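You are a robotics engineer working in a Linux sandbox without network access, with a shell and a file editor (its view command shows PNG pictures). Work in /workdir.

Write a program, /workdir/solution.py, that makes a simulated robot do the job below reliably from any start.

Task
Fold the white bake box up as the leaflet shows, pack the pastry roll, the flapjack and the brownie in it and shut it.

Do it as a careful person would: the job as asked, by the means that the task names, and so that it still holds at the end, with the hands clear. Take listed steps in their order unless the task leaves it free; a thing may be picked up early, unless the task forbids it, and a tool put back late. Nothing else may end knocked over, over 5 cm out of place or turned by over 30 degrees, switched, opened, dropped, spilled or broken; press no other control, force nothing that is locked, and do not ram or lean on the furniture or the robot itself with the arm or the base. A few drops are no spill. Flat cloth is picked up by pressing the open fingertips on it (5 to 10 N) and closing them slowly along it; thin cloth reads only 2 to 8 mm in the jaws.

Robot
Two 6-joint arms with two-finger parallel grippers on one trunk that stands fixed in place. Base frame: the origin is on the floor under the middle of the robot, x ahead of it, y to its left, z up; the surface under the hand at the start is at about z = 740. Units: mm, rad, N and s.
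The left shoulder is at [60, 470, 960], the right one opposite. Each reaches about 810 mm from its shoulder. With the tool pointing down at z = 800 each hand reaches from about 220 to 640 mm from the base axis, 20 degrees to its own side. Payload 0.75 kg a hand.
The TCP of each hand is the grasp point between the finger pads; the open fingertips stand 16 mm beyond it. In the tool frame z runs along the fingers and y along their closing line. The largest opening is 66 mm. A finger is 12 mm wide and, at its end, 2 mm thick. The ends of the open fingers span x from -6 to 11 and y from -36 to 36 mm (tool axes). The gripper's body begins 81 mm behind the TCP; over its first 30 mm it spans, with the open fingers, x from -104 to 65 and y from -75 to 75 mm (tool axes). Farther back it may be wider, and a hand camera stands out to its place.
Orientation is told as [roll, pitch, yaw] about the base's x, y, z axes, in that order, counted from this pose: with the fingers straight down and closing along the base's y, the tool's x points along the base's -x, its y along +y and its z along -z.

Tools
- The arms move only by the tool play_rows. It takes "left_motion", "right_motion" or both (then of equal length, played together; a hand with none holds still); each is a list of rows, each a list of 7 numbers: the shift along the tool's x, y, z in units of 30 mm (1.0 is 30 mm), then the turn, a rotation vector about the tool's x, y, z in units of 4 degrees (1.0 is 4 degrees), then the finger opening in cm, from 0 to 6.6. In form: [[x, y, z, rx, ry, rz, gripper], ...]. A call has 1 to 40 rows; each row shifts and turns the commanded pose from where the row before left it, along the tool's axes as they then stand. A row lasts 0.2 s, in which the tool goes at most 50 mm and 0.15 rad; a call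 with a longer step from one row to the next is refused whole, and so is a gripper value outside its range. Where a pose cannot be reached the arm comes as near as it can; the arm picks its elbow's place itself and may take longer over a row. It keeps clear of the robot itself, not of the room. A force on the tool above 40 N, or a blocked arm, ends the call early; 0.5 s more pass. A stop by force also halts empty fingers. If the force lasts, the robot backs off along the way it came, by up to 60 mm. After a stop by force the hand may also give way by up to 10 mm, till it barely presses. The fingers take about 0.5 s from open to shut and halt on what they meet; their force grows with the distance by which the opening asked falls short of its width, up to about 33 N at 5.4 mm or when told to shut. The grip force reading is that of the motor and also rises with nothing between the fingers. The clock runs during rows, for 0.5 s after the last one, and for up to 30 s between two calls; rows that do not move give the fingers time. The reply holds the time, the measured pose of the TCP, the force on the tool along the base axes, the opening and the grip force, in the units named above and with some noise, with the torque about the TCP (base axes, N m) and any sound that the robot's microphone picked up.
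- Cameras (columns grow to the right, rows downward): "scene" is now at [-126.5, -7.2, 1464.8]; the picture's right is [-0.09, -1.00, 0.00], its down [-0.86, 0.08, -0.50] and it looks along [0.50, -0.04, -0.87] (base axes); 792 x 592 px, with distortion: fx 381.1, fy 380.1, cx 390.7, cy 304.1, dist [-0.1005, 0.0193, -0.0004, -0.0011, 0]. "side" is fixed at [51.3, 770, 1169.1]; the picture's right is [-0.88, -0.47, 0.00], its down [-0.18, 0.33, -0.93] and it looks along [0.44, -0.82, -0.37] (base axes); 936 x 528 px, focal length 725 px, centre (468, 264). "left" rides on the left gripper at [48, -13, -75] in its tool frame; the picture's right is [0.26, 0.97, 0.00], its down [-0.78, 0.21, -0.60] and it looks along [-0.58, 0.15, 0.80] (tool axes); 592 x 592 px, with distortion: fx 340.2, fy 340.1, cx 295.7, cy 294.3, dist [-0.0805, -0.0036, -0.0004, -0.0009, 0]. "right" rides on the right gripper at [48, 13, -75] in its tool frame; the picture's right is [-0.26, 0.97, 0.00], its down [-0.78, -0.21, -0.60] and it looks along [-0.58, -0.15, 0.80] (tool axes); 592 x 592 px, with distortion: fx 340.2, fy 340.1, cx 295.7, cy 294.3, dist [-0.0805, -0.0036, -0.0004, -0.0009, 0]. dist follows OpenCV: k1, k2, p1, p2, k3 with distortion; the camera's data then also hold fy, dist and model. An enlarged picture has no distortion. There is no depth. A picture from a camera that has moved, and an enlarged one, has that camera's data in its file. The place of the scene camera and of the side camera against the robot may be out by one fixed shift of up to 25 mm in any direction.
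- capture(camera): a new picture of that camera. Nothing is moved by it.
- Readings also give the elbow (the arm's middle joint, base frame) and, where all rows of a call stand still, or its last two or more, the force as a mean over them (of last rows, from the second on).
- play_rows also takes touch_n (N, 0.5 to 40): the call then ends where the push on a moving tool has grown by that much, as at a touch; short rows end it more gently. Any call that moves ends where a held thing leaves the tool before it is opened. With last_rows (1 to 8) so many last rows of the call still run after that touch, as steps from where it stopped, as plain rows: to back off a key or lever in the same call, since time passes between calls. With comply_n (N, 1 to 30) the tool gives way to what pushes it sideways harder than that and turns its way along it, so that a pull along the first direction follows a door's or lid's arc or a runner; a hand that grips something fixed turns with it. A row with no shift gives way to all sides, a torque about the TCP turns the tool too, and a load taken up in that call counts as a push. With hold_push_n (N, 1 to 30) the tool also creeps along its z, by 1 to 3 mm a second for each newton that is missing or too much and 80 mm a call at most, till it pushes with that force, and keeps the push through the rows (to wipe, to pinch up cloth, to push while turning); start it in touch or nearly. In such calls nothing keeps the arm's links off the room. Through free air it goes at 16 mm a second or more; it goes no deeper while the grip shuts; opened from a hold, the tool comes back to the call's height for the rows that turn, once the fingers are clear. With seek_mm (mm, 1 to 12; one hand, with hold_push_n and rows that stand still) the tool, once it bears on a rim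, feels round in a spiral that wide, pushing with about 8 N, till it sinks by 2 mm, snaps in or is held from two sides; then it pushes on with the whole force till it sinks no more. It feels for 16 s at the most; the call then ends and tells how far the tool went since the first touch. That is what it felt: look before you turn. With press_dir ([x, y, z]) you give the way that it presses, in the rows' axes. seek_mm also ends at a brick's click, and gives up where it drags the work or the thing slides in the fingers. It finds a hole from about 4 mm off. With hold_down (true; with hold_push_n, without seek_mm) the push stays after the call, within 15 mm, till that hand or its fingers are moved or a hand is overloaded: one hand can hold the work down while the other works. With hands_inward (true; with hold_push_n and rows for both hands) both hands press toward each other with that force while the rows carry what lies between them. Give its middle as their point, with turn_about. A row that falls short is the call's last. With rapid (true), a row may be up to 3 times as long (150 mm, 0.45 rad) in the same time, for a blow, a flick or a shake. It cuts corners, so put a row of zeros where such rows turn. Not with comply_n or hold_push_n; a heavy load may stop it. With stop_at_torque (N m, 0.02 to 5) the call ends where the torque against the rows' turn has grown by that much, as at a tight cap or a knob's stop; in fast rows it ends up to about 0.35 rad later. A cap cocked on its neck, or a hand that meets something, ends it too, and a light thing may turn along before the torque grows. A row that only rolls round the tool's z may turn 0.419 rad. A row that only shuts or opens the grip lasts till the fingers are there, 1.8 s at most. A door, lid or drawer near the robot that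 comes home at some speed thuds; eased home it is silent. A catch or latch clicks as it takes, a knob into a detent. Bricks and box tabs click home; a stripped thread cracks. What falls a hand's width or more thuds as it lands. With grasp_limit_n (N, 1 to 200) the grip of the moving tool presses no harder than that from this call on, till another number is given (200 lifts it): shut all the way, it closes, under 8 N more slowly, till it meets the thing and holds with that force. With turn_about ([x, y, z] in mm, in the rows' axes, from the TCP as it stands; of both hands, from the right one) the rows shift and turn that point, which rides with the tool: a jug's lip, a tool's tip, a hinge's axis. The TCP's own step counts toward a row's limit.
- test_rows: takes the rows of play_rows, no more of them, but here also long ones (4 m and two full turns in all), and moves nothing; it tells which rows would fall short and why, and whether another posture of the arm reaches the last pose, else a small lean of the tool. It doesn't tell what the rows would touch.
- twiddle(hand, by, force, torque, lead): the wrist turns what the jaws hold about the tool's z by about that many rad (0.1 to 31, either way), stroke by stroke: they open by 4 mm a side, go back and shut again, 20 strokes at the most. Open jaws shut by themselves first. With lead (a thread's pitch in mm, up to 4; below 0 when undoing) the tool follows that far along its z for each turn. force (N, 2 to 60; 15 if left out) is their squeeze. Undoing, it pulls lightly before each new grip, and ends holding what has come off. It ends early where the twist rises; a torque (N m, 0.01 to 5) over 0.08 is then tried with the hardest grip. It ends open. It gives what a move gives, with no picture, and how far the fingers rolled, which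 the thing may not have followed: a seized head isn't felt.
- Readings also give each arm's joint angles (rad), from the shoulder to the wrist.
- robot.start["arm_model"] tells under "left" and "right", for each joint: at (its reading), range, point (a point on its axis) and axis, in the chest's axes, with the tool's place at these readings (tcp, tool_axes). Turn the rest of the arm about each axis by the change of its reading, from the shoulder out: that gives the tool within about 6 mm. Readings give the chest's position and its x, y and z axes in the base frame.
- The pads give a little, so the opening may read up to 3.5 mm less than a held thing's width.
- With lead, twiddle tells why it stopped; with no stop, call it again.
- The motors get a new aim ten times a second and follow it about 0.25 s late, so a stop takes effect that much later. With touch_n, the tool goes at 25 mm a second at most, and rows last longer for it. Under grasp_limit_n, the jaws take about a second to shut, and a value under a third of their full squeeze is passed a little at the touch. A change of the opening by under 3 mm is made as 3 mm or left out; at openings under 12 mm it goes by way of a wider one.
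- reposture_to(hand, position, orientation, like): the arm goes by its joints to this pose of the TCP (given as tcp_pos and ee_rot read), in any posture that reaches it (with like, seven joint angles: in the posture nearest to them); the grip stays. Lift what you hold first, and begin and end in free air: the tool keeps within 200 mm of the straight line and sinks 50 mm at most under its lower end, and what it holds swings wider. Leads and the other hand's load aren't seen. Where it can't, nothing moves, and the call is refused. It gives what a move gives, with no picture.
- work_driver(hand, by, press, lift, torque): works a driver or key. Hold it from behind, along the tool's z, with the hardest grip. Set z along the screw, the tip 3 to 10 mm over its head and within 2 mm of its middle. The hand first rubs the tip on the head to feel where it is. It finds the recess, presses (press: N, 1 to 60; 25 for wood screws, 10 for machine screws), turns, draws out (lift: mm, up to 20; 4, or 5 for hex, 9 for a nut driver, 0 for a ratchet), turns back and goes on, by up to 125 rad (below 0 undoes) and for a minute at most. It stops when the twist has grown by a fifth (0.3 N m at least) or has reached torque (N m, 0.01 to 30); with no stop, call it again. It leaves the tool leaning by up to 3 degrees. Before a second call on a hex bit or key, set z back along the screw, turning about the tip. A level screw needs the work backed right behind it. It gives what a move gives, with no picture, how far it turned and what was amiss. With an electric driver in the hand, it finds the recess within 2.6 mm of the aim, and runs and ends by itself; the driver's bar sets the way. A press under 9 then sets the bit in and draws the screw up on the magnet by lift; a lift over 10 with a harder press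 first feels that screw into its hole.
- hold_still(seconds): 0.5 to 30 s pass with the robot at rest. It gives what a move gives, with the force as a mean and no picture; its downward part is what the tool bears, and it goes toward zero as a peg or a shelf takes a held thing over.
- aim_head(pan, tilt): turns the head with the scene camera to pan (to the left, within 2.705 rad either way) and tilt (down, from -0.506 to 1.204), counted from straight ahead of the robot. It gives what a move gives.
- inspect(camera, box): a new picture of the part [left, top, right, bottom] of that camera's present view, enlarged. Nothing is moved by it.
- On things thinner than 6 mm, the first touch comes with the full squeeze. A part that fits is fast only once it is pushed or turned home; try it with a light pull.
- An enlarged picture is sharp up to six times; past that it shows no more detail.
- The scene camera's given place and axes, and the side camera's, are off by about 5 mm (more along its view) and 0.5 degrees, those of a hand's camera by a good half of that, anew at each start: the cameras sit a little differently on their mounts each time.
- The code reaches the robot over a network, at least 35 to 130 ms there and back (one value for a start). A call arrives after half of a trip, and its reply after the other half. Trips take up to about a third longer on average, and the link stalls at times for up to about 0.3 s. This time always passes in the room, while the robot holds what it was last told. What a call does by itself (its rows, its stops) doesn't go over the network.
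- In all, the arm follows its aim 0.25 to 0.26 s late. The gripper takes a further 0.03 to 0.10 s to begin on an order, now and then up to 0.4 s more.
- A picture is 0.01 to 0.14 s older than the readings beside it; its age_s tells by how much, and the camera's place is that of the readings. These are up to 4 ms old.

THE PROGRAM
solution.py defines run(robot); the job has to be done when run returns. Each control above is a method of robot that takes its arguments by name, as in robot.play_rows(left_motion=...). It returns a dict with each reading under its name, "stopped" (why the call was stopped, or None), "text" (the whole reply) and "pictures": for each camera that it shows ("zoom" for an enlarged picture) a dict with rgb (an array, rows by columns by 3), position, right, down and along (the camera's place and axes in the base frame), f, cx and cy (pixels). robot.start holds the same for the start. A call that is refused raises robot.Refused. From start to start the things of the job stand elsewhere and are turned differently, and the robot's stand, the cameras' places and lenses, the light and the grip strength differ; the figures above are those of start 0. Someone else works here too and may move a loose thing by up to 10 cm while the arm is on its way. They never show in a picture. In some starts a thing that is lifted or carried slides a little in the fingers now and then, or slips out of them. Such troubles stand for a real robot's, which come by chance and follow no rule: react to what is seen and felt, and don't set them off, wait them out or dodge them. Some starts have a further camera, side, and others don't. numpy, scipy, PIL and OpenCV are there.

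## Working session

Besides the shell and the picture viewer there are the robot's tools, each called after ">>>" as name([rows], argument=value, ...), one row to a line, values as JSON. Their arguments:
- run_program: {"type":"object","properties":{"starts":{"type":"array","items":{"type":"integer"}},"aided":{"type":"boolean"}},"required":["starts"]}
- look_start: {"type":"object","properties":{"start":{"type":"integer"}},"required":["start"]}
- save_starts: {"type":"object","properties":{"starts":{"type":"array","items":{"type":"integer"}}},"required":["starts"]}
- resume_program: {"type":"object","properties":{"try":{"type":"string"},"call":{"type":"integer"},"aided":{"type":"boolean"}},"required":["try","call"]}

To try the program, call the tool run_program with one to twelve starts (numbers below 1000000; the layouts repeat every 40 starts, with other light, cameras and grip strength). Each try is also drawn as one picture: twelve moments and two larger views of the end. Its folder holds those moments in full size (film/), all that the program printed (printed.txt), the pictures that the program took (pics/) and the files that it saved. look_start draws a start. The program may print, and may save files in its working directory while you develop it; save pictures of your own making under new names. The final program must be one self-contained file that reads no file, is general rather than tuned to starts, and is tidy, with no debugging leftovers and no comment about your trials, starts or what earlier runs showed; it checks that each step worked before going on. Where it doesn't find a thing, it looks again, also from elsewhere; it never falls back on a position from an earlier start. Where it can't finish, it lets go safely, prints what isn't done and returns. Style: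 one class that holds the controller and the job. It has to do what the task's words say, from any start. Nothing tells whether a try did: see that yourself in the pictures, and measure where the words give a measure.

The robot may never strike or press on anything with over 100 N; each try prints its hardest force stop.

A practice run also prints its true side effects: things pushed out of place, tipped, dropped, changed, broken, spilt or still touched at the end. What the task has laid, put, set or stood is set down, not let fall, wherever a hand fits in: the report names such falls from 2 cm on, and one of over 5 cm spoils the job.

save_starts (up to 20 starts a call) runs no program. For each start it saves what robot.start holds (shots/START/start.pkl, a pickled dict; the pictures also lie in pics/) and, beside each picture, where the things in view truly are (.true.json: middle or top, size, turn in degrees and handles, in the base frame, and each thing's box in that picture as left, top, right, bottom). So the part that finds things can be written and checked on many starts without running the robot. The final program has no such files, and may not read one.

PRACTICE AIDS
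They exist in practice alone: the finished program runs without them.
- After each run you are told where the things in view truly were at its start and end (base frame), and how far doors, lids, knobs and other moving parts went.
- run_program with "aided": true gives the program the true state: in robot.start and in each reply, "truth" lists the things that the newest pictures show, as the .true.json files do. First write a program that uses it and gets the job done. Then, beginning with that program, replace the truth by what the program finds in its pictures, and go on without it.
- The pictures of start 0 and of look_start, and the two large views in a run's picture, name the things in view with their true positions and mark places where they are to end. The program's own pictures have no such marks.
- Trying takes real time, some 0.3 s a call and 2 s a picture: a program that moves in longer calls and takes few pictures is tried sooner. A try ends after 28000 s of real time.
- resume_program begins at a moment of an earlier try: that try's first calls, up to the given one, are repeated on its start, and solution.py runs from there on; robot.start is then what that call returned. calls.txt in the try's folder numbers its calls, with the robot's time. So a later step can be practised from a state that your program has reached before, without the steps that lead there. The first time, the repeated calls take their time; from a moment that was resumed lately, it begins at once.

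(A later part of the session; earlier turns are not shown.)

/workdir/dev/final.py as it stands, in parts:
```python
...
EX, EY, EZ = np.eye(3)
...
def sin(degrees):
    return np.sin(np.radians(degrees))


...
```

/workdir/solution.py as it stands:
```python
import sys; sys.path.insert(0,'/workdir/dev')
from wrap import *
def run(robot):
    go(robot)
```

```bash
cd /workdir && sed -n 292,372p src/p3.py; cat go.sh; cat build.sh; ./lg 081_start54 960 1041 | cut -c1-220 | head -50
```

```text
            tool = rz(self.box[2]) @ ry(0.5 * roll - 25) @ rx(-roll) @ DOWN
            return self.world(inside) + tool[:, 1] * width / 2, tool, width

        def folding(force, top, inner, along, roll, gap=0):
            inside = self.spot('inner', (-38, 131.9 + along, -2.7), {'front': 90, 'top': top, 'inner': inner})
            return (*pose(inside, roll, (75.5 + gap - inside[1]) / cos(roll)), -force * EZ)

        self.place(FOR_LOCKING, 10)
        flip = self.best_flip(lambda f: [anchor(f)])
        self.hover(lambda: anchor(flip), height=125)
        self.land(RIGHT, anchor(flip), 10)
        self.look()
        drop = 10 * (self.angle['top'] > 38)
        first = pose((-38, self.spot('inner', (0, 165, 0))[1] + 16, 74 - drop), 42, 56)
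        self.travel(LEFT, first, 115)
        self.move(LEFT, first, grasp_limit_n=200)
        self.settle(LEFT)
        self.doubt.update(dict.fromkeys(('front', 'top', 'inner'), 25))
        self.move(LEFT, pose((-38, 75, 78 - drop), 42, 58), folding(0, 62 + 1.6 * drop, 0, 37, 42, 4), speed=40)
        for step in ((5, 82, 0, 25, 30, 3), (10, 104, 0, 16, 22, 1)):
            self.move(LEFT, folding(*step), speed=35)
            if self.lag(LEFT)[2] > 8:
                raise RuntimeError('the finger is caught on top of the wall')
        self.wait(6)
        for step in ((9, 100, 12, 25, 12), (6, 98, 35, 33, 0), (3, 97, 55, 38, 0)):
            self.move(LEFT, folding(*step), speed=40)
        tip, tool, _ = pose((-38, 65.5, 12), 0, 10)
        for force in (2, 7, 12):
            self.move(LEFT, (tip, tool, 0, -force * EZ), (), (), speed=30)
            if self.opening(LEFT) < 12:
                self.push(LEFT, 2)
                return self.squeeze(LEFT, 0, 9)
            self.squeeze(LEFT, 26)
        raise RuntimeError('the inner wall does not swing home')

    def bear_down(self, pose, forces, enough):
        """Presses ever harder on the front wall's narrow top with the right hand. False if the fingers slip off it."""
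        def on_top():
            return self.aim(RIGHT)[2] + self.lag(RIGHT)[2] > pose[0][2] - 8

        self.land(RIGHT, pose, 6)
        try:
            for force in forces:
                if on_top() and not enough():
                    self.push(RIGHT, force)
        except RuntimeError as trouble:
            print(f'pressing no harder, as {trouble}')
        stayed = on_top()
        self.rise(RIGHT, 72)
        return stayed

    def lock_front(self):
        """Folds the front wall over and, while the left hand holds it shut, presses its top till the tabs click."""
        def ridge(flip, y=72, z=54):
            return self.pose((66, y, z), 55 + flip, 28, -35, 0)

        if self.angle['front'] > 80 and self.seat_front() and self.clicked:
            return
        self.fold_over()
        self.rise(RIGHT, 80)
        flip = min((0, 180), key=lambda f: np.linalg.norm(ridge(f)[1] - self.tip_pose(RIGHT, self.goal[RIGHT])[1]))
        self.move(RIGHT, ridge(flip, -50, 80), ridge(flip, 72, 75), grasp_limit_n=200)
        for y in (72, 67, 77):
            if not self.clicked:
                self.bear_down(ridge(flip, y), (11, 14, 17, 20, 23), lambda: self.clicked)
        self.move(RIGHT, ridge(flip, -50, 80))
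        self.move(LEFT, (None, None, 16, ZERO), (None, None, 45), ())
        self.rise(LEFT, 120)
        self.doubt.update(dict.fromkeys(SIDES, 4))
        if not self.clicked:
            self.measure_front()

    def measure_front(self):
        if self.clicked:
            for name in HINGES:
                if name in ('front', 'top', 'inner') or self.angle[name] > 50:
                    self.expect(name, 90, 1.5)
        else:
            self.survey()
            self.choose([dict(front=90, top=80, inner=100)] + [
                dict(front=front, top=top, inner=inner) for front in (50, 60, 70)
#!/bin/sh
# go.sh [args of go]: dev solution
cd /workdir; ./build.sh >/dev/null || exit 1
python dev/dry.py || exit 1
printf "import sys; sys.path.insert(0,'/workdir/dev')\nfrom wrap import *\ndef run(robot):\n    go(robot$1)\n" > solution.py
#!/bin/sh
cd /workdir; cat src/p1.py src/p2.py src/p3.py > dev/final.py; python -c "import sys; sys.path.insert(0,'dev'); import final" && wc -l dev/final.py
[983] STOP stopped in row 11 (left hand): the force on the tool passed its limit at 40 N (the readings are from after the stop); the commanded pose is now the measured one
[988] TROUBLE stopped in row 11 (left hand): the force on the tool passed its limit at 40 N (the readings are from after the stop); the commanded pose is now the measured one
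[1002] look li fl .83/.83/.83: box 371,-147,17 err -5,-1,-0.2 ba49(51) li34(32)
[1002] * try (shut)
[1041] look li .96/.97/.97: box 373,-150,17 err -5,-1,0.0 ba87 li90 fl(88)
[1041] = end: box 373,-150,17 err -5,-1,0.0 ba87 li90 LBE89 RS89 RBE89 RW89
```

```bash
cd /workdir && ./lg 081_start54 935 990 v | cut -c1-200 | head -40; grep -n "^98[0-4]\|^97[5-9]" runs/081_start54/trace.txt | cut -c1-260 | head
```

```text
[935] ~put: | l 144,404,13 lag -1,0,-0 w66 g0
[936] ~squeeze<put: | l 144,404,13 lag 1,-2,-0 w45 g4
[937] ~put: | l 144,404,53 lag -1,0,0 w45 g3
[938] ~rise<put: | l 144,404,82 lag 0,0,0 w45 g4
[941] ~swing<put: | l -0,-8,83 lag 1,-1,2 w45 g3
[942] ~put: | l -0,-8,45 lag -2,-2,1 w45 g3
[946] ~put: | l -0,-8,13 lag -0,-2,2 w45 g3
[947] ~squeeze<put: | l -0,-8,13 lag -0,-3,2 w54 g0
[948] ~put: | l -0,-8,88 lag -1,-1,1 w54 g0
[949] ~rise<park: | l -0,-8,110 lag -0,-2,2 w54 g0
[952] ~swing<park: | l 159,620,210 lag -0,0,0 w66 g0
[954] look .87/.87:
[955] bakes pa -60,-10,5 (err -5,-1,-1) fl 53,-9,-2 (err -6,-0,0) br 4,-15,-89 (err 2,-5,1)
[955] = end: ba30 fl49 LW90 RS89 RBE90 RW89
[955] === 18 shut the lid t=2122
[955] * try (shut)
[958] ~swing<travel: | l 0,102,90 lag 2,-1,2 w40 g0
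[959] ~sweep_lid<shut_lid: | l 0,77,40 lag 2,1,2 w40 g0
[964] ~swing<sweep_lid: | r -0,-295,109 lag 0,-1,1 w0 g26
[965] ~sweep_lid<shut_lid: | r 0,-235,69 lag 1,-2,1 w0 g26
[967] ~press<sweep_lid: | r 0,-225,86 lag 3,-2,-1 w0 g26
[968] ~press<sweep_lid: li6 | r 0,-133,156 lag 2,-1,1 w0 g26
[969] ~press<sweep_lid: | r 0,-77,163 lag 2,-1,2 w0 g25
[970] ~press<sweep_lid: li11 | r -0,-54,157 lag 3,-1,2 w0 g25
[971] ~press<sweep_lid: ba90 li21 | r -0,-33,146 lag 3,-2,1 w0 g26
[972] ~press<sweep_lid: li32 | r 0,-20,132 lag 1,-2,-0 w0 g26
[973] ~press<sweep_lid: in93 li44 | r -0,-9,115 lag 1,-1,1 w0 g26
[974] ~press<sweep_lid: li40 | r -0,-41,85 lag 1,-0,2 w0 g26
[975] ~press<sweep_lid: to85 | r 0,-71,66 lag 3,-0,3 w65 g0
[976] ~press<sweep_lid: | r -0,-66,61 lag 3,-2,2 w65 g0
[977] ~press<tuck_flap: | r -0,-56,62 lag 3,-4,1 w62 g0
[978] ~press<tuck_flap: li51 | r -0,-53,60 lag 1,-4,-1 w62 g0
[979] ~tuck_flap<shut_lid: li49 fl51 | l -0,59,142 lag -0,1,0 w34 g0
[983] STOP stopped in row 11 (left hand): the force on the tool passed its limit at 40 N (the readings are from after the stop); the commanded pose is now the measured one
[985] ~tuck_flap<shut_lid: ba85 li66 fl56 | l 3,43,112 lag 1,0,-0 w31 g1
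[986] ~leave_lid<shut_lid: ba88 li59 fl49 | l 3,65,168 lag 0,0,3 w34 g0
[987] ~leave_lid<shut_lid: li48 | r 3,-72,69 lag -1,-2,-1 w62 g0
[988] ~leave_lid<shut_lid: li34 | r 0,-270,110 lag 1,-0,0 w62 g0
[988] TROUBLE stopped in row 11 (left hand): the force on the tool passed its limit at 40 N (the readings are from after the stop); the commanded pose is now the measured one
[990] ~squeeze<withdraw: | l 4,68,165 lag 0,-0,-1 w44 g0
780:975 play r 6 q [0.421, 0.449, 1.907, 0.708, 0.865, -0.419] sent-q [-5, 1, 5, 9, -2, -9] F 4,1,6 T [0.09, 0.37, 0.2]
781:976 play r 2 q [0.352, 0.516, 1.919, 0.92, 0.942, -0.648] sent-q [0, -3, 5, 4, 4, -3] F 1,1,5 T [-0.11, -0.22, -0.15]
782:977 play r 2 q [0.318, 0.575, 1.921, 1.069, 1.025, -0.793] sent-q [2, -2, -4, 6, 12, -5] F -1,-2,4 T [-0.21, -0.22, -0.12]
783:978 play r 2 q [0.367, 0.537, 1.921, 0.962, 0.946, -0.672] sent-q [11, -37, 1, -1, -6, 0] F 6,-1,-4 T [0.27, 0.31, 0.03]
784:979 play l 25 q [1.056, 0.73, 1.05, 0.111, 0.96, 1.311] sent-q [3, -6, -23, 0, 4, -1] F -10,19,-2 T [-0.22, -0.02, 0.04]
785:980 play l 2 q [1.056, 0.734, 1.04, 0.109, 0.962, 1.313] sent-q [3, -8, -16, 2, 3, -2] F -10,21,-2 T [-0.25, -0.06, 0.01]
786:981 play l 2 q [1.056, 0.736, 1.056, 0.11, 0.961, 1.31] sent-q [3, -10, -5, 2, 4, 0] F 2,-4,5 T [0.03, 0.13, 0.01]
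787:982 play l 2 q [1.058, 0.735, 1.039, 0.11, 0.966, 1.312] sent-q [1, -9, -13, 1, -2, -1] F -10,20,-2 T [-0.3, -0.09, 0.04]
788:983 play l 11 q [1.058, 0.842, 0.927, 0.101, 0.976, 1.315] sent-q [10, 35, -78, 6, 13, 8] F 9,-16,1 T [0.33, 0.07, -0.04]
789:984 repo l 0 q [1.058, 0.848, 0.927, 0.102, 0.977, 1.315] sent-q [10, 29, -78, 5, 12, 8] F -0,0,5 T [0.09, 0.09, -0.05]
```

```bash
cd /workdir && sed -n 1,140p dev/wrap.py
```

```text
"""Development wrapper: logs estimates against the truth, saves marks to resume from."""
import sys, pickle, time, traceback, os
sys.path.insert(0,'/workdir/dev')
from final import *
import final
np.set_printoptions(precision=0,suppress=True,linewidth=200)
TRUE={'front':'front wall','top':'wall top','inner':'inner wall','back':'back wall','lid':'lid','flap':'lid flap','left wing':'left lid wing','right wing':'right lid wing'}
ABBR={n:''.join(w[0] for w in n.split()).upper() if ' ' in n else n[:2] for n in HINGES}
def fmt(v): return ','.join(f'{x:.0f}' for x in v)
class Lab(BakeBoxJob):
    first=0; until=99; cheat=0
    def __init__(self,robot):
        super().__init__(robot); self.calls=0; self.known={}; self.shown={}; self.step=0; self.file=open('log.txt','w'); self.looks=[]; self.depth=[]; self.pending=[]
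    def note(self,s): print(f'[{self.calls}] {s}',file=self.file,flush=True)
    def call(self,name,**a):
        self.calls+=1
        try: r=super().call(name,**a)
        except self.robot.Refused as e: self.note(f'REFUSED {name} {str(e)[:200]}'); raise
        if 'truth' in r: self.known={t['name']:t for t in r['truth']}
        for l in r.get('text','').split('\n'):
            if re.search('heard|short|reach',l): self.note('  <> '+l[:200])
        h='left' if 'left_motion' in a or a.get('hand')=='left' else 'right'
        if name in('play_rows','reposture_to'):
            with open('trace.txt','a') as f: print(self.calls,name[:4],h[0],len(a.get(h+'_motion',())),'q',np.round(self.read_joints(h),3).tolist(),'sent-q',np.round((self.sent[h]-self.read_joints(h))*1000).astype(int).tolist(),'F',fmt(self.last[h+'_contact_force']),'T',self.last[h+'_wrist_torque'],file=f)
        if r.get('stopped'): self.note('  STOP '+str(r['stopped'])[:200])
        return r
    def tang(self,n):
        t=self.known.get('white bake box '+TRUE.get(n,n)); return np.nan if t is None else t['now']
    def true_box(self):
        T={t['name']:t for t in self.last.get('truth',[])}
        if 'white bake box' not in T: return None
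        b=T['white bake box']; A=[(0,0)]; B=[b['centre'][:2]]
        for k,v in {'right side':(-91.5,0),'left side':(91.5,0),'front wall':(0,74),'back wall':(0,-74)}.items():
            if 'white bake box '+k in T: A.append(v); B.append(T['white bake box '+k]['pivot'][:2])
        A=np.array(A,float);B=np.array(B,float); a=A-A.mean(0); bb=B-B.mean(0)
        yaw=np.degrees(np.arctan2((a[:,0]*bb[:,1]-a[:,1]*bb[:,0]).sum(),(a*bb).sum())) if len(A)>1 else b['yaw']-180
        return np.array([*(B.mean(0)-rz(yaw)[:2,:2]@A.mean(0)),yaw+wrap(b['yaw']-yaw,180)/2])
    def say(self,tag,*hands,every=False):
        s=tag+':'; b=self.true_box()
        if b is not None:
            d=self.box-b; s+=f" box {fmt(b)} err {d[0]:.0f},{d[1]:.0f},{wrap(d[2]):.1f}"+(f" TILT{self.known['white bake box']['tilt']}" if self.known['white bake box']['tilt'] else '')
        else: s+=f' est {fmt(self.box)}'
        for n in HINGES:
            t,e,k=self.tang(n),self.angle[n],(n if hands else n+'*')
            if np.isnan(t):
                if not hands and abs(e-self.shown.get(k,0))>1.5: s+=f' {ABBR[n]}({e:.0f})'; self.shown[k]=e
            elif abs(t-self.shown.get(k,0))>1.5 or (not hands and abs(t-e)>4) or (every and abs(t)>1):
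                s+=f" {ABBR[n]}{t:.0f}"+(f"({e:.0f})" if not hands and abs(t-e)>1.5 else ''); self.shown[n]=self.shown[k]=t
        for h in hands:
            s+=f" | {h[0]} {fmt(self.local(self.aim(h)))} lag {fmt(self.lag(h)@rz(self.box[2]))} w{self.opening(h):.0f} g{self.last[h+'_finger_force']:.0f}"
        self.note(s)
    def play(self,hand,steps,**o):
        try: super().play(hand,steps,**o)
        finally:
            f=sys._getframe(1); names=[]
            while f and len(names)<4: names.append(f.f_code.co_name); f=f.f_back
            if 'settle' not in names: self.say('    ~'+'<'.join([n for n in names if n not in('move','inner','play','logged','act','<lambda>','insist','lock_front')][:2]),hand)
    fine=()
    def move(self,hand,*points,**o):
        if len(points)>2 and sys._getframe(1).f_code.co_name in self.fine:
            for p in points: super().move(hand,p,**o)
        else: super().move(hand,*points,**o)
    def view(self,camera,*a):
        v=super().view(camera,*a)
        self.pending.append(({k:x for k,x in v[0].items() if k not in('white','clear','smooth','rgb')},v[1],cv2.imencode('.png',v[0]['rgb'])[1])); self.pending=self.pending[-3:]
        return v
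    def fit(self,views,state,slack):
        r=super().fit(views,state,slack); self.shares=getattr(self,'shares',[])+[r[2]]; return r
    def look(self,*hinges,hand=None):
        self.pending=[]; self.shares=[]; before=self.state(); doubt=dict(self.doubt)
        ok=super().look(*hinges,hand=hand)
        self.say(f"  look{'' if ok else ' FAILED'} {' '.join(ABBR[h] for h in hinges)} {(hand or '')[:1]} {'/'.join(f'{s:.2f}'[1:] if s<.995 else '1' for s in self.shares)}")
        b=self.true_box()
        pickle.dump(dict(views=self.pending,before=before,doubt=doubt,hinges=hinges,hand=hand,after=self.state(),ok=ok,true=np.r_[self.box if b is None else b,[self.tang(n) for n in HINGES]]),open(f'look{self.calls}.pkl','wb'))
        if self.cheat and b is not None:
            wrong=[n for n in HINGES if abs(self.tang(n)-self.angle[n])>self.cheat]
            for n in wrong: self.expect(n,self.tang(n),2.)
            e=self.box-b-getattr(self,'gauge',np.array([-8,2.5,-0.2])); e[2]=wrap(e[2])
            if not ok or np.abs(e*[1,1,2]).max()>self.cheat: self.box=self.box-e; wrong.append('base')
            if wrong: self.note('  CHEAT '+' '.join(ABBR.get(n,n) for n in wrong))
            return True
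        return ok
    def colour_view(self,camera,*zoom):
        v=super().colour_view(camera,*zoom)
        pickle.dump(dict(view=self.pending[-1],tints=self.tints[camera],truth={n:self.known.get(n) for n in BAKES},state=self.state(),bakes=self.bakes),open(f'colour{self.calls}.pkl','wb'))
        return v
    def find_bakes(self,wanted):
        try: super().find_bakes(wanted)
        finally:
            s='  bakes'
            for n,p in self.bakes.items():
                s+=f' {n[:2]} {fmt(self.local(placed(ZERO,p))[:2])},{wrap(p[2]-self.box[2]-90,180):.0f}'; t=self.known.get(n)
                if t: s+=f" (err {fmt(p[:2]-t['centre'][:2])},{wrap(p[2]-t['yaw'],90 if n=='brownie' else 180):.0f}"+(f" tilt {t['tilt']}" if t['tilt']>3 else '')+')'
            self.note(s)
    def adjust(self,matches,fingers):
        super().adjust(matches,fingers)
        self.note('  calib '+' '.join(f"{m['pic']['camera'][0]}{len(m['points'])}" for m in matches)+' fingers '+str([len(f['points']) for f in fingers.values()]))
        for h in fingers: self.note(f"   {h} off {np.round(np.degrees(self.offset[h]),1).tolist()} cam {np.round(self.cam_error[h][:3],1).tolist()}")
        if self.true_box() is not None: self.gauge=self.box-self.true_box(); self.gauge[2]=wrap(self.gauge[2])
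        self.say(f"   scene {fmt(self.cam_error['scene'][:3])}")
    def mark(self):
        d={k:v for k,v in self.__dict__.items() if k not in('robot','file','troubles','pending','first','until','cheat','fine')}
        d['last']={k:v for k,v in self.last.items() if k!='pictures'}
        d['scene']=self.scene and {k:v for k,v in self.scene.items() if k not in('white','clear','smooth','tints','unhidden')}
        if d['scene']: d['scene']['rgb']=np.zeros(self.scene['rgb'].shape[:2]+(0,),np.uint8)
        pickle.dump(d,open(f'mark{self.calls}.pkl','wb'))
    def restore(self,run,call):
        import glob
        self.__dict__.update(pickle.load(open(glob.glob(f'/workdir/runs/{run}*/mark{call}.pkl')[0],'rb'))); self.first=self.step
        if self.__dict__.pop('fresh',0):
            self.last=self.robot.start
            for h in HANDS: self.resync(h)
    def insist(self,done,act,tries=4,measure=None):
        def logged():
            self.mark(); self.note(f'* try ({getattr(act,"__qualname__","").replace("BakeBoxJob.","").split(".")[0]})')
            try: act()
            except self.troubles as e: self.note(f'TROUBLE {e}'); raise
        return super().insist(done,logged,tries,measure)
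    def steps(self):
        def logged(k,name,f):
            def g():
                self.step=k; self.mark(); self.note(f"=== {k} {name} t={self.last['time']:.0f}"); f(); self.say('= end',every=True); self.step=k+1; self.mark()
            return name,g
        return [logged(k,*s) for k,s in enumerate(super().steps()) if self.first<=k<=self.until]
def go(robot,resume=None,until=99,cls=Lab,cheat=0,fine=()):
    j=cls(robot)
    if resume: j.restore(*resume)
    j.until=until; j.cheat=cheat; j.fine=fine
    final.print=lambda s:None if s.startswith('done') else print(f'[{j.calls}]',s)
    try: j.work()
    except Exception: traceback.print_exc(file=sys.stdout)
    print('ended at step',j.step,'call',j.calls,'time',j.last['time'])
```

```bash
cd /workdir && python - <<'E'
import sys; sys.path.insert(0,'dev'); from sub import sub
sub('p3',"(10.5 + 2 * sin(roll) + 5 * (name == 'top')) * EZ","(10.5 + 2 * sin(roll)) * EZ")
E
./go.sh "" && cp dev/final.py dev/final_082.py
```

```text
dry (388, -37, 4) 636 calls
dry (444, -196, -156) 665 calls
```

>>> run_program(starts=[43,59,60,61,62,63,64,65,66,67,68,69], aided=true)

```text
start 43: the program ran to its end; ended at 2252 s after 955 calls; force stops 0; side effects: none; picture: runs/082_start43/film.png
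truly, at the start (base frame, mm): white bake box middle [444.0, -196.0, 741.0], turned 24.0 degrees; pastry roll middle [509.0, 335.0, 758.0], turned -6.0 degrees; white bake box inside top [443.0, -195.0, 743.0], turned 24.0 degrees; flapjack middle [496.0, 261.0, 755.0], turned -15.0 degrees; brownie middle [483.0, 184.0, 756.0], turned -2.0 degrees; white bake box lid middle [366.0, -18.0, 741.0], turned to 0.0 degrees (shut 90.0, open 0.0); white bake box back wall middle [404.0, -105.0, 741.0], turned to -0.0 degrees (shut 90.0, open 0.0); white bake box left lid wing middle [267.0, -58.0, 741.0], turned to 0.0 degrees (shut 90.0, open 0.0); white bake box left back ear middle [297.0, -152.0, 741.0], turned to 0.0 degrees (shut 90.0, open 0.0); white bake box lid flap middle [330.0, 64.0, 741.0], turned to 0.0 degrees (shut 90.0, open 0.0); white bake box right lid wing middle [462.0, 27.0, 741.0], turned to 0.0 degrees (shut 90.0, open 0.0); white bake box right back ear middle [511.0, -58.0, 741.0], turned to 0.0 degrees (shut 90.0, open 0.0); white bake box left side middle [336.0, -243.0, 741.0], turned to 0.0 degrees (shut 90.0, open 0.0); baking sheet middle [496.0, 261.0, 744.0], turned -10.0 degrees; white bake box right side middle [551.0, -149.0, 741.0], turned to 0.0 degrees (shut 90.0, open 0.0); white bake box front wall middle [484.0, -288.0, 741.0], turned to -0.0 degrees (shut 90.0, open 0.0)
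truly, at the end (base frame, mm): white bake box middle [363.0, -133.0, 741.0], turned -159.0 degrees; pastry roll middle [311.0, -160.0, 757.0], turned -60.0 degrees; white bake box inside top [364.0, -134.0, 743.0], turned -159.0 degrees; flapjack middle [417.0, -119.0, 754.0], turned -73.0 degrees; brownie middle [365.0, -139.0, 755.0], turned -70.0 degrees; orange t-shirt middle [584.0, 554.0, 775.0], its own corners (two of the hem, then the upper outer ends) [[644.0, 578.0, 741.0], [593.0, 531.0, 741.0], [478.0, 565.0, 741.0], [560.0, 593.0, 741.0]], the middle of its top edge [568.0, 575.0, 817.0], 17% lying open; baking sheet middle [496.0, 261.0, 744.0], turned -10.0 degrees; lens cloth middle [537.0, -776.0, 756.0], its own corners [[509.0, -702.0, 741.0], [517.0, -783.0, 741.0], [601.0, -892.0, 741.0], [479.0, -802.0, 741.0]], 24% lying open; white bake box right back ear middle [329.0, -221.0, 767.0], turned to 89.4 degrees (shut 90.0, open 0.0); white bake box back wall middle [390.0, -203.0, 767.0], turned to 87.3 degrees (shut 90.0, open 0.0); white bake box right lid wing middle [282.0, -167.0, 777.0], turned to 89.0 degrees (shut 90.0, open 0.0); white bake box right side middle [277.0, -165.0, 767.0], turned to 89.2 degrees (shut 90.0, open 0.0)
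truly, parts that move: white bake box lid turns from 90 (shut) to 0 (open) degrees: 0 at the start, -0.5 to 89.6 on the way, 89.6 at the end; white bake box back wall turns from 90 (shut) to 0 (open) degrees: -0 at the start, -0.9 to 90.5 on the way, 87.3 at the end; white bake box left lid wing turns from 90 (shut) to 0 (open) degrees: 0 at the start, 0 to 161.9 on the way, 90.4 at the end; white bake box left back ear turns from 90 (shut) to 0 (open) degrees: 0 at the start, -6.7 to 151.8 on the way, 89.4 at the end; white bake box lid flap turns from 90 (shut) to 0 (open) degrees: 0 at the start, 0 to 98.2 on the way, 89.5 at the end; white bake box right lid wing turns from 90 (shut) to 0 (open) degrees: 0 at the start, 0 to 152.7 on the way, 89 at the end; white bake box right back ear turns from 90 (shut) to 0 (open) degrees: 0 at the start, -6.8 to 152.4 on the way, 89.4 at the end; white bake box left side turns from 90 (shut) to 0 (open) degrees: 0 at the start, 0 to 139.3 on the way, 89.2 at the end
ended at step 19 call 955 time 2248.2

start 59: the program ran to its end; ended at 2087 s after 925 calls; force stops 0; side effects: none; picture: runs/082_start59/film.png
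truly, at the start (base frame, mm): white bake box middle [395.0, -194.0, 741.0], turned -179.0 degrees; pastry roll middle [417.0, 202.0, 758.0], turned -29.0 degrees; white bake box inside top [395.0, -195.0, 743.0], turned -179.0 degrees; flapjack middle [376.0, 139.0, 755.0], turned -38.0 degrees; brownie middle [333.0, 74.0, 756.0], turned -25.0 degrees; white bake box front wall middle [393.0, -94.0, 741.0], turned to -0.0 degrees (shut 90.0, open 0.0); white bake box right side middle [278.0, -196.0, 741.0], turned to 0.0 degrees (shut 90.0, open 0.0); white bake box back wall middle [397.0, -293.0, 741.0], turned to -0.0 degrees (shut 90.0, open 0.0); white bake box wall top middle [393.0, -65.0, 741.0], turned to -0.0 degrees (shut 90.0, open 0.0); white bake box right front ear middle [276.0, -96.0, 741.0], turned to -0.0 degrees (shut 90.0, open 0.0); white bake box left side middle [512.0, -192.0, 741.0], turned to 0.0 degrees (shut 90.0, open 0.0); white bake box right back ear middle [280.0, -295.0, 741.0], turned to 0.0 degrees (shut 90.0, open 0.0); white bake box inner wall middle [392.0, -37.0, 741.0], turned to -0.0 degrees (shut 90.0, open 0.0); white bake box left front ear middle [510.0, -92.0, 741.0], turned to -0.0 degrees (shut 90.0, open 0.0); white bake box left back ear middle [514.0, -291.0, 741.0], turned to 0.0 degrees (shut 90.0, open 0.0); white bake box lid middle [399.0, -388.0, 741.0], turned to 0.0 degrees (shut 90.0, open 0.0)
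truly, at the end (base frame, mm): white bake box middle [362.0, -135.0, 741.0], turned -161.0 degrees; pastry roll middle [310.0, -160.0, 757.0], turned -64.0 degrees; white bake box inside top [362.0, -136.0, 743.0], turned -161.0 degrees; flapjack middle [416.0, -124.0, 754.0], turned -76.0 degrees; brownie middle [364.0, -141.0, 755.0], turned -71.0 degrees; orange t-shirt middle [534.0, 454.0, 775.0], its own corners (two of the hem, then the upper outer ends) [[594.0, 478.0, 741.0], [543.0, 431.0, 741.0], [428.0, 465.0, 741.0], [510.0, 493.0, 741.0]], the middle of its top edge [518.0, 475.0, 817.0], 17% lying open; white bake box right back ear middle [325.0, -222.0, 767.0], turned to 89.5 degrees (shut 90.0, open 0.0); white bake box back wall middle [386.0, -206.0, 767.0], turned to 87.6 degrees (shut 90.0, open 0.0); lens cloth middle [487.0, -876.0, 756.0], its own corners [[459.0, -802.0, 741.0], [467.0, -883.0, 741.0], [551.0, -992.0, 741.0], [429.0, -902.0, 741.0]], 24% lying open; baking sheet middle [376.0, 139.0, 744.0], turned -33.0 degrees; white bake box right lid wing middle [282.0, -167.0, 772.0], turned to 92.8 degrees (shut 90.0, open 0.0); white bake box right side middle [275.0, -165.0, 767.0], turned to 89.4 degrees (shut 90.0, open 0.0); white bake box left back ear middle [445.0, -181.0, 767.0], turned to 89.5 degrees (shut 90.0, open 0.0)
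truly, parts that move: white bake box front wall turns from 90 (shut) to 0 (open) degrees: -0 at the start, -1.5 to 92.2 on the way, 89.5 at the end; white bake box right side turns from 90 (shut) to 0 (open) degrees: 0 at the start, 0 to 136.9 on the way, 89.4 at the end; white bake box back wall turns from 90 (shut) to 0 (open) degrees: -0 at the start, -0.3 to 90.5 on the way, 87.6 at the end; white bake box wall top turns from 90 (shut) to 0 (open) degrees: -0 at the start, -0.5 to 89 on the way, 85 at the end; white bake box right front ear turns from 90 (shut) to 0 (open) degrees: -0 at the start, -3.2 to 140.7 on the way, 89.6 at the end; white bake box left side turns from 90 (shut) to 0 (open) degrees: 0 at the start, 0 to 135.4 on the way, 89.3 at the end; white bake box right back ear turns from 90 (shut) to 0 (open) degrees: 0 at the start, -3.3 to 152 on the way, 89.5 at the end; white bake box inner wall turns from 90 (shut) to 0 (open) degrees: -0 at the start, -0 to 121.9 on the way, 94.1 at the end
ended at step 19 call 925 time 2086.6

start 60: the program ran to its end; ended at 2407 s after 1059 calls; force stops 4, the hardest at 40 N; side effects: none; picture: runs/082_start60/film.png
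truly, at the start (base frame, mm): white bake box middle [393.0, -145.0, 741.0], turned 176.0 degrees; pastry roll middle [448.0, 216.0, 758.0], turned 140.0 degrees; white bake box inside top [393.0, -146.0, 743.0], turned 176.0 degrees; flapjack middle [501.0, 270.0, 755.0], turned 131.0 degrees; brownie middle [555.0, 326.0, 756.0], turned 144.0 degrees; baking sheet middle [501.0, 270.0, 744.0], turned 136.0 degrees; white bake box inner wall middle [404.0, 12.0, 741.0], turned to -0.0 degrees (shut 90.0, open 0.0); white bake box right front ear middle [283.0, -37.0, 741.0], turned to -0.0 degrees (shut 90.0, open 0.0); white bake box right side middle [276.0, -137.0, 741.0], turned to 0.0 degrees (shut 90.0, open 0.0); white bake box wall top middle [402.0, -16.0, 741.0], turned to -0.0 degrees (shut 90.0, open 0.0); white bake box front wall middle [400.0, -45.0, 741.0], turned to -0.0 degrees (shut 90.0, open 0.0); white bake box right back ear middle [270.0, -236.0, 741.0], turned to 0.0 degrees (shut 90.0, open 0.0); white bake box back wall middle [387.0, -244.0, 741.0], turned to -0.0 degrees (shut 90.0, open 0.0); white bake box left front ear middle [517.0, -53.0, 741.0], turned to -0.0 degrees (shut 90.0, open 0.0); white bake box left side middle [510.0, -153.0, 741.0], turned to 0.0 degrees (shut 90.0, open 0.0); white bake box right lid wing middle [274.0, -335.0, 741.0], turned to 0.0 degrees (shut 90.0, open 0.0)
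truly, at the end (base frame, mm): white bake box middle [361.0, -140.0, 741.0], turned -161.0 degrees; pastry roll middle [305.0, -163.0, 757.0], turned 114.0 degrees; white bake box inside top [362.0, -142.0, 743.0], turned -161.0 degrees; flapjack middle [414.0, -127.0, 754.0], turned 104.0 degrees; brownie middle [364.0, -145.0, 755.0], turned 109.0 degrees; orange t-shirt middle [534.0, 554.0, 775.0], its own corners (two of the hem, then the upper outer ends) [[594.0, 578.0, 741.0], [543.0, 531.0, 741.0], [428.0, 565.0, 741.0], [510.0, 593.0, 741.0]], the middle of its top edge [518.0, 575.0, 817.0], 17% lying open; lens cloth middle [487.0, -776.0, 756.0], its own corners [[459.0, -702.0, 741.0], [467.0, -783.0, 741.0], [551.0, -892.0, 741.0], [429.0, -802.0, 741.0]], 24% lying open; baking sheet middle [501.0, 270.0, 744.0], turned 136.0 degrees; white bake box right back ear middle [324.0, -228.0, 767.0], turned to 89.4 degrees (shut 90.0, open 0.0); white bake box back wall middle [386.0, -211.0, 767.0], turned to 87.4 degrees (shut 90.0, open 0.0); white bake box right lid wing middle [279.0, -172.0, 775.0], turned to 87.8 degrees (shut 90.0, open 0.0); white bake box right side middle [274.0, -170.0, 767.0], turned to 89.1 degrees (shut 90.0, open 0.0)
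truly, parts that move: white bake box inner wall turns from 90 (shut) to 0 (open) degrees: -0 at the start, -0 to 121.6 on the way, 94.5 at the end; white bake box right front ear turns from 90 (shut) to 0 (open) degrees: -0 at the start, -7 to 139.8 on the way, 89.6 at the end; white bake box right side turns from 90 (shut) to 0 (open) degrees: 0 at the start, 0 to 139.6 on the way, 89.1 at the end; white bake box wall top turns from 90 (shut) to 0 (open) degrees: -0 at the start, -0.4 to 89.4 on the way, 84.7 at the end; white bake box front wall turns from 90 (shut) to 0 (open) degrees: -0 at the start, -1.5 to 92 on the way, 89.5 at the end; white bake box right back ear turns from 90 (shut) to 0 (open) degrees: 0 at the start, -7.2 to 152.9 on the way, 89.4 at the end; white bake box back wall turns from 90 (shut) to 0 (open) degrees: -0 at the start, -0.9 to 90.5 on the way, 87.4 at the end; white bake box left front ear turns from 90 (shut) to 0 (open) degrees: -0 at the start, -10 to 139.8 on the way, 89.6 at the end
[469] pressing no harder, as stopped in row 1 (right hand): the force on the tool passed its limit at 40 N (the readings are from after the stop); the commanded pose is now the measured one
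[481] pressing no harder, as stopped in row 1 (right hand): the force on the tool passed its limit at 40 N (the readings are from after the stop); the commanded pose is now the measured one
[492] pressing no harder, as stopped in row 1 (right hand): the force on the tool passed its limit at 40 N (the readings are from after the stop); the commanded pose is now the measured one
[536] trying again, as the inner wall does not swing home
[601] trying again, as stopped in row 1 (right hand): the force on the tool passed its limit at 40 N (the readings are from after the stop); the commanded pose is now the measured one
ended at step 19 call 1059 time 2404.0

start 61: the program ran to its end; ended at 2423 s after 1065 calls; force stops 0; side effects: none; picture: runs/082_start61/film.png
truly, at the start (base frame, mm): white bake box middle [461.0, -171.0, 741.0], turned 177.0 degrees; pastry roll middle [465.0, 99.0, 758.0], turned -151.0 degrees; white bake box inside top [461.0, -173.0, 743.0], turned 177.0 degrees; flapjack middle [433.0, 167.0, 755.0], turned -160.0 degrees; brownie middle [400.0, 237.0, 756.0], turned -147.0 degrees; baking sheet middle [433.0, 167.0, 744.0], turned -155.0 degrees; white bake box right side middle [344.0, -165.0, 741.0], turned to 0.0 degrees (shut 90.0, open 0.0); white bake box right front ear middle [349.0, -65.0, 741.0], turned to -0.0 degrees (shut 90.0, open 0.0); white bake box right back ear middle [339.0, -264.0, 741.0], turned to 0.0 degrees (shut 90.0, open 0.0); white bake box front wall middle [466.0, -71.0, 741.0], turned to -0.0 degrees (shut 90.0, open 0.0); white bake box wall top middle [467.0, -43.0, 741.0], turned to -0.0 degrees (shut 90.0, open 0.0); white bake box back wall middle [456.0, -271.0, 741.0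], turned to -0.0 degrees (shut 90.0, open 0.0); white bake box inner wall middle [469.0, -14.0, 741.0], turned to -0.0 degrees (shut 90.0, open 0.0); white bake box right lid wing middle [345.0, -363.0, 741.0], turned to 0.0 degrees (shut 90.0, open 0.0); white bake box lid middle [451.0, -365.0, 741.0], turned to 0.0 degrees (shut 90.0, open 0.0); white bake box left side middle [578.0, -177.0, 741.0], turned to 0.0 degrees (shut 90.0, open 0.0)
truly, at the end (base frame, mm): white bake box middle [361.0, -133.0, 741.0], turned -162.0 degrees; pastry roll middle [312.0, -166.0, 757.0], turned 119.0 degrees; white bake box inside top [362.0, -135.0, 743.0], turned -162.0 degrees; flapjack middle [419.0, -126.0, 754.0], turned 103.0 degrees; brownie middle [363.0, -135.0, 755.0], turned -161.0 degrees; orange t-shirt middle [584.0, 454.0, 775.0], its own corners (two of the hem, then the upper outer ends) [[644.0, 478.0, 741.0], [593.0, 431.0, 741.0], [478.0, 465.0, 741.0], [560.0, 493.0, 741.0]], the middle of its top edge [568.0, 475.0, 817.0], 17% lying open; white bake box right back ear middle [324.0, -220.0, 767.0], turned to 89.5 degrees (shut 90.0, open 0.0); baking sheet middle [433.0, 167.0, 744.0], turned -155.0 degrees; white bake box back wall middle [385.0, -205.0, 767.0], turned to 87.6 degrees (shut 90.0, open 0.0); white bake box right lid wing middle [280.0, -165.0, 771.0], turned to 88.5 degrees (shut 90.0, open 0.0); white bake box right side middle [274.0, -162.0, 767.0], turned to 89.5 degrees (shut 90.0, open 0.0)
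truly, parts that move: white bake box right side turns from 90 (shut) to 0 (open) degrees: 0 at the start, 0 to 140.1 on the way, 89.5 at the end; white bake box right front ear turns from 90 (shut) to 0 (open) degrees: -0 at the start, -8 to 140.6 on the way, 89.6 at the end; white bake box right back ear turns from 90 (shut) to 0 (open) degrees: 0 at the start, -8.3 to 152.4 on the way, 89.5 at the end; white bake box front wall turns from 90 (shut) to 0 (open) degrees: -0 at the start, -1.8 to 93.9 on the way, 89.4 at the end; white bake box wall top turns from 90 (shut) to 0 (open) degrees: -0 at the start, -0.5 to 97.4 on the way, 89.1 at the end; white bake box back wall turns from 90 (shut) to 0 (open) degrees: -0 at the start, -0.9 to 90.5 on the way, 87.6 at the end; white bake box inner wall turns from 90 (shut) to 0 (open) degrees: -0 at the start, -1.1 to 109.4 on the way, 90.1 at the end; white bake box right lid wing turns from 90 (shut) to 0 (open) degrees: 0 at the start, 0 to 157.5 on the way, 88.5 at the end
ended at step 19 call 1065 time 2423.2

start 62: the program ran to its end; ended at 2225 s after 936 calls; force stops 0; side effects: none; picture: runs/082_start62/film.png
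truly, at the start (base frame, mm): white bake box middle [452.0, -207.0, 741.0], turned -177.0 degrees; pastry roll middle [402.0, 203.0, 758.0], turned 13.0 degrees; white bake box inside top [452.0, -208.0, 743.0], turned -177.0 degrees; flapjack middle [414.0, 129.0, 755.0], turned 4.0 degrees; brownie middle [426.0, 52.0, 756.0], turned 17.0 degrees; white bake box right side middle [335.0, -213.0, 741.0], turned to 0.0 degrees (shut 90.0, open 0.0); baking sheet middle [414.0, 129.0, 744.0], turned 9.0 degrees; white bake box right front ear middle [330.0, -113.0, 741.0], turned to -0.0 degrees (shut 90.0, open 0.0); white bake box right back ear middle [340.0, -312.0, 741.0], turned to 0.0 degrees (shut 90.0, open 0.0); white bake box front wall middle [447.0, -107.0, 741.0], turned to -0.0 degrees (shut 90.0, open 0.0); white bake box back wall middle [457.0, -306.0, 741.0], turned to -0.0 degrees (shut 90.0, open 0.0); white bake box wall top middle [445.0, -78.0, 741.0], turned to -0.0 degrees (shut 90.0, open 0.0); white bake box inner wall middle [443.0, -50.0, 741.0], turned to -0.0 degrees (shut 90.0, open 0.0); white bake box left side middle [569.0, -200.0, 741.0], turned to 0.0 degrees (shut 90.0, open 0.0); white bake box right lid wing middle [356.0, -409.0, 741.0], turned to 0.0 degrees (shut 90.0, open 0.0); white bake box lid middle [462.0, -401.0, 741.0], turned to 0.0 degrees (shut 90.0, open 0.0)
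truly, at the end (base frame, mm): white bake box middle [364.0, -135.0, 741.0], turned -160.0 degrees; pastry roll middle [309.0, -158.0, 757.0], turned -64.0 degrees; white bake box inside top [364.0, -137.0, 743.0], turned -160.0 degrees; flapjack middle [418.0, -123.0, 754.0], turned -73.0 degrees; brownie middle [366.0, -138.0, 755.0], turned 20.0 degrees; orange t-shirt middle [584.0, 454.0, 775.0], its own corners (two of the hem, then the upper outer ends) [[644.0, 479.0, 741.0], [593.0, 431.0, 741.0], [478.0, 465.0, 741.0], [559.0, 493.0, 741.0]], the middle of its top edge [568.0, 475.0, 817.0], 17% lying open; white bake box right back ear middle [329.0, -224.0, 767.0], turned to 89.5 degrees (shut 90.0, open 0.0); white bake box back wall middle [390.0, -206.0, 767.0], turned to 87.6 degrees (shut 90.0, open 0.0); white bake box right lid wing middle [284.0, -169.0, 771.0], turned to 90.4 degrees (shut 90.0, open 0.0); white bake box right side middle [278.0, -167.0, 767.0], turned to 89.6 degrees (shut 90.0, open 0.0); baking sheet middle [414.0, 129.0, 744.0], turned 9.0 degrees
truly, parts that move: white bake box right side turns from 90 (shut) to 0 (open) degrees: 0 at the start, 0 to 140.1 on the way, 89.6 at the end; white bake box right front ear turns from 90 (shut) to 0 (open) degrees: -0 at the start, -8 to 141.1 on the way, 89.6 at the end; white bake box right back ear turns from 90 (shut) to 0 (open) degrees: 0 at the start, -8.3 to 152.7 on the way, 89.5 at the end; white bake box front wall turns from 90 (shut) to 0 (open) degrees: -0 at the start, -1.4 to 94.2 on the way, 89.4 at the end; white bake box back wall turns from 90 (shut) to 0 (open) degrees: -0 at the start, -0.7 to 90.5 on the way, 87.6 at the end; white bake box wall top turns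 from 90 (shut) to 0 (open) degrees: -0 at the start, -0.5 to 97.7 on the way, 88.5 at the end; white bake box inner wall turns from 90 (shut) to 0 (open) degrees: -0 at the start, -0 to 110 on the way, 90.7 at the end; white bake box left side turns from 90 (shut) to 0 (open) degrees: 0 at the start, 0 to 140.5 on the way, 89.6 at the end
ended at step 19 call 936 time 2225.1

start 63: the program ran to its end; ended at 2159 s after 913 calls; force stops 0; side effects: none; picture: runs/082_start63/film.png
truly, at the start (base frame, mm): white bake box middle [437.0, -331.0, 741.0], turned 146.0 degrees; pastry roll middle [341.0, 65.0, 758.0], turned 132.0 degrees; white bake box inside top [436.0, -332.0, 743.0], turned 146.0 degrees; flapjack middle [400.0, 111.0, 755.0], turned 123.0 degrees; brownie middle [461.0, 159.0, 756.0], turned 136.0 degrees; white bake box right side middle [339.0, -266.0, 741.0], turned to 0.0 degrees (shut 90.0, open 0.0); baking sheet middle [400.0, 111.0, 744.0], turned 128.0 degrees; white bake box right front ear middle [395.0, -183.0, 741.0], turned to -0.0 degrees (shut 90.0, open 0.0); white bake box front wall middle [492.0, -248.0, 741.0], turned to -0.0 degrees (shut 90.0, open 0.0); white bake box wall top middle [508.0, -224.0, 741.0], turned to -0.0 degrees (shut 90.0, open 0.0); white bake box right back ear middle [284.0, -348.0, 741.0], turned to 0.0 degrees (shut 90.0, open 0.0); white bake box back wall middle [381.0, -414.0, 741.0], turned to -0.0 degrees (shut 90.0, open 0.0); white bake box inner wall middle [524.0, -201.0, 741.0], turned to -0.0 degrees (shut 90.0, open 0.0); white bake box left side middle [534.0, -396.0, 741.0], turned to 0.0 degrees (shut 90.0, open 0.0); white bake box left front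 ear middle [589.0, -313.0, 741.0], turned to -0.0 degrees (shut 90.0, open 0.0); white bake box right lid wing middle [238.0, -436.0, 741.0], turned to 0.0 degrees (shut 90.0, open 0.0)
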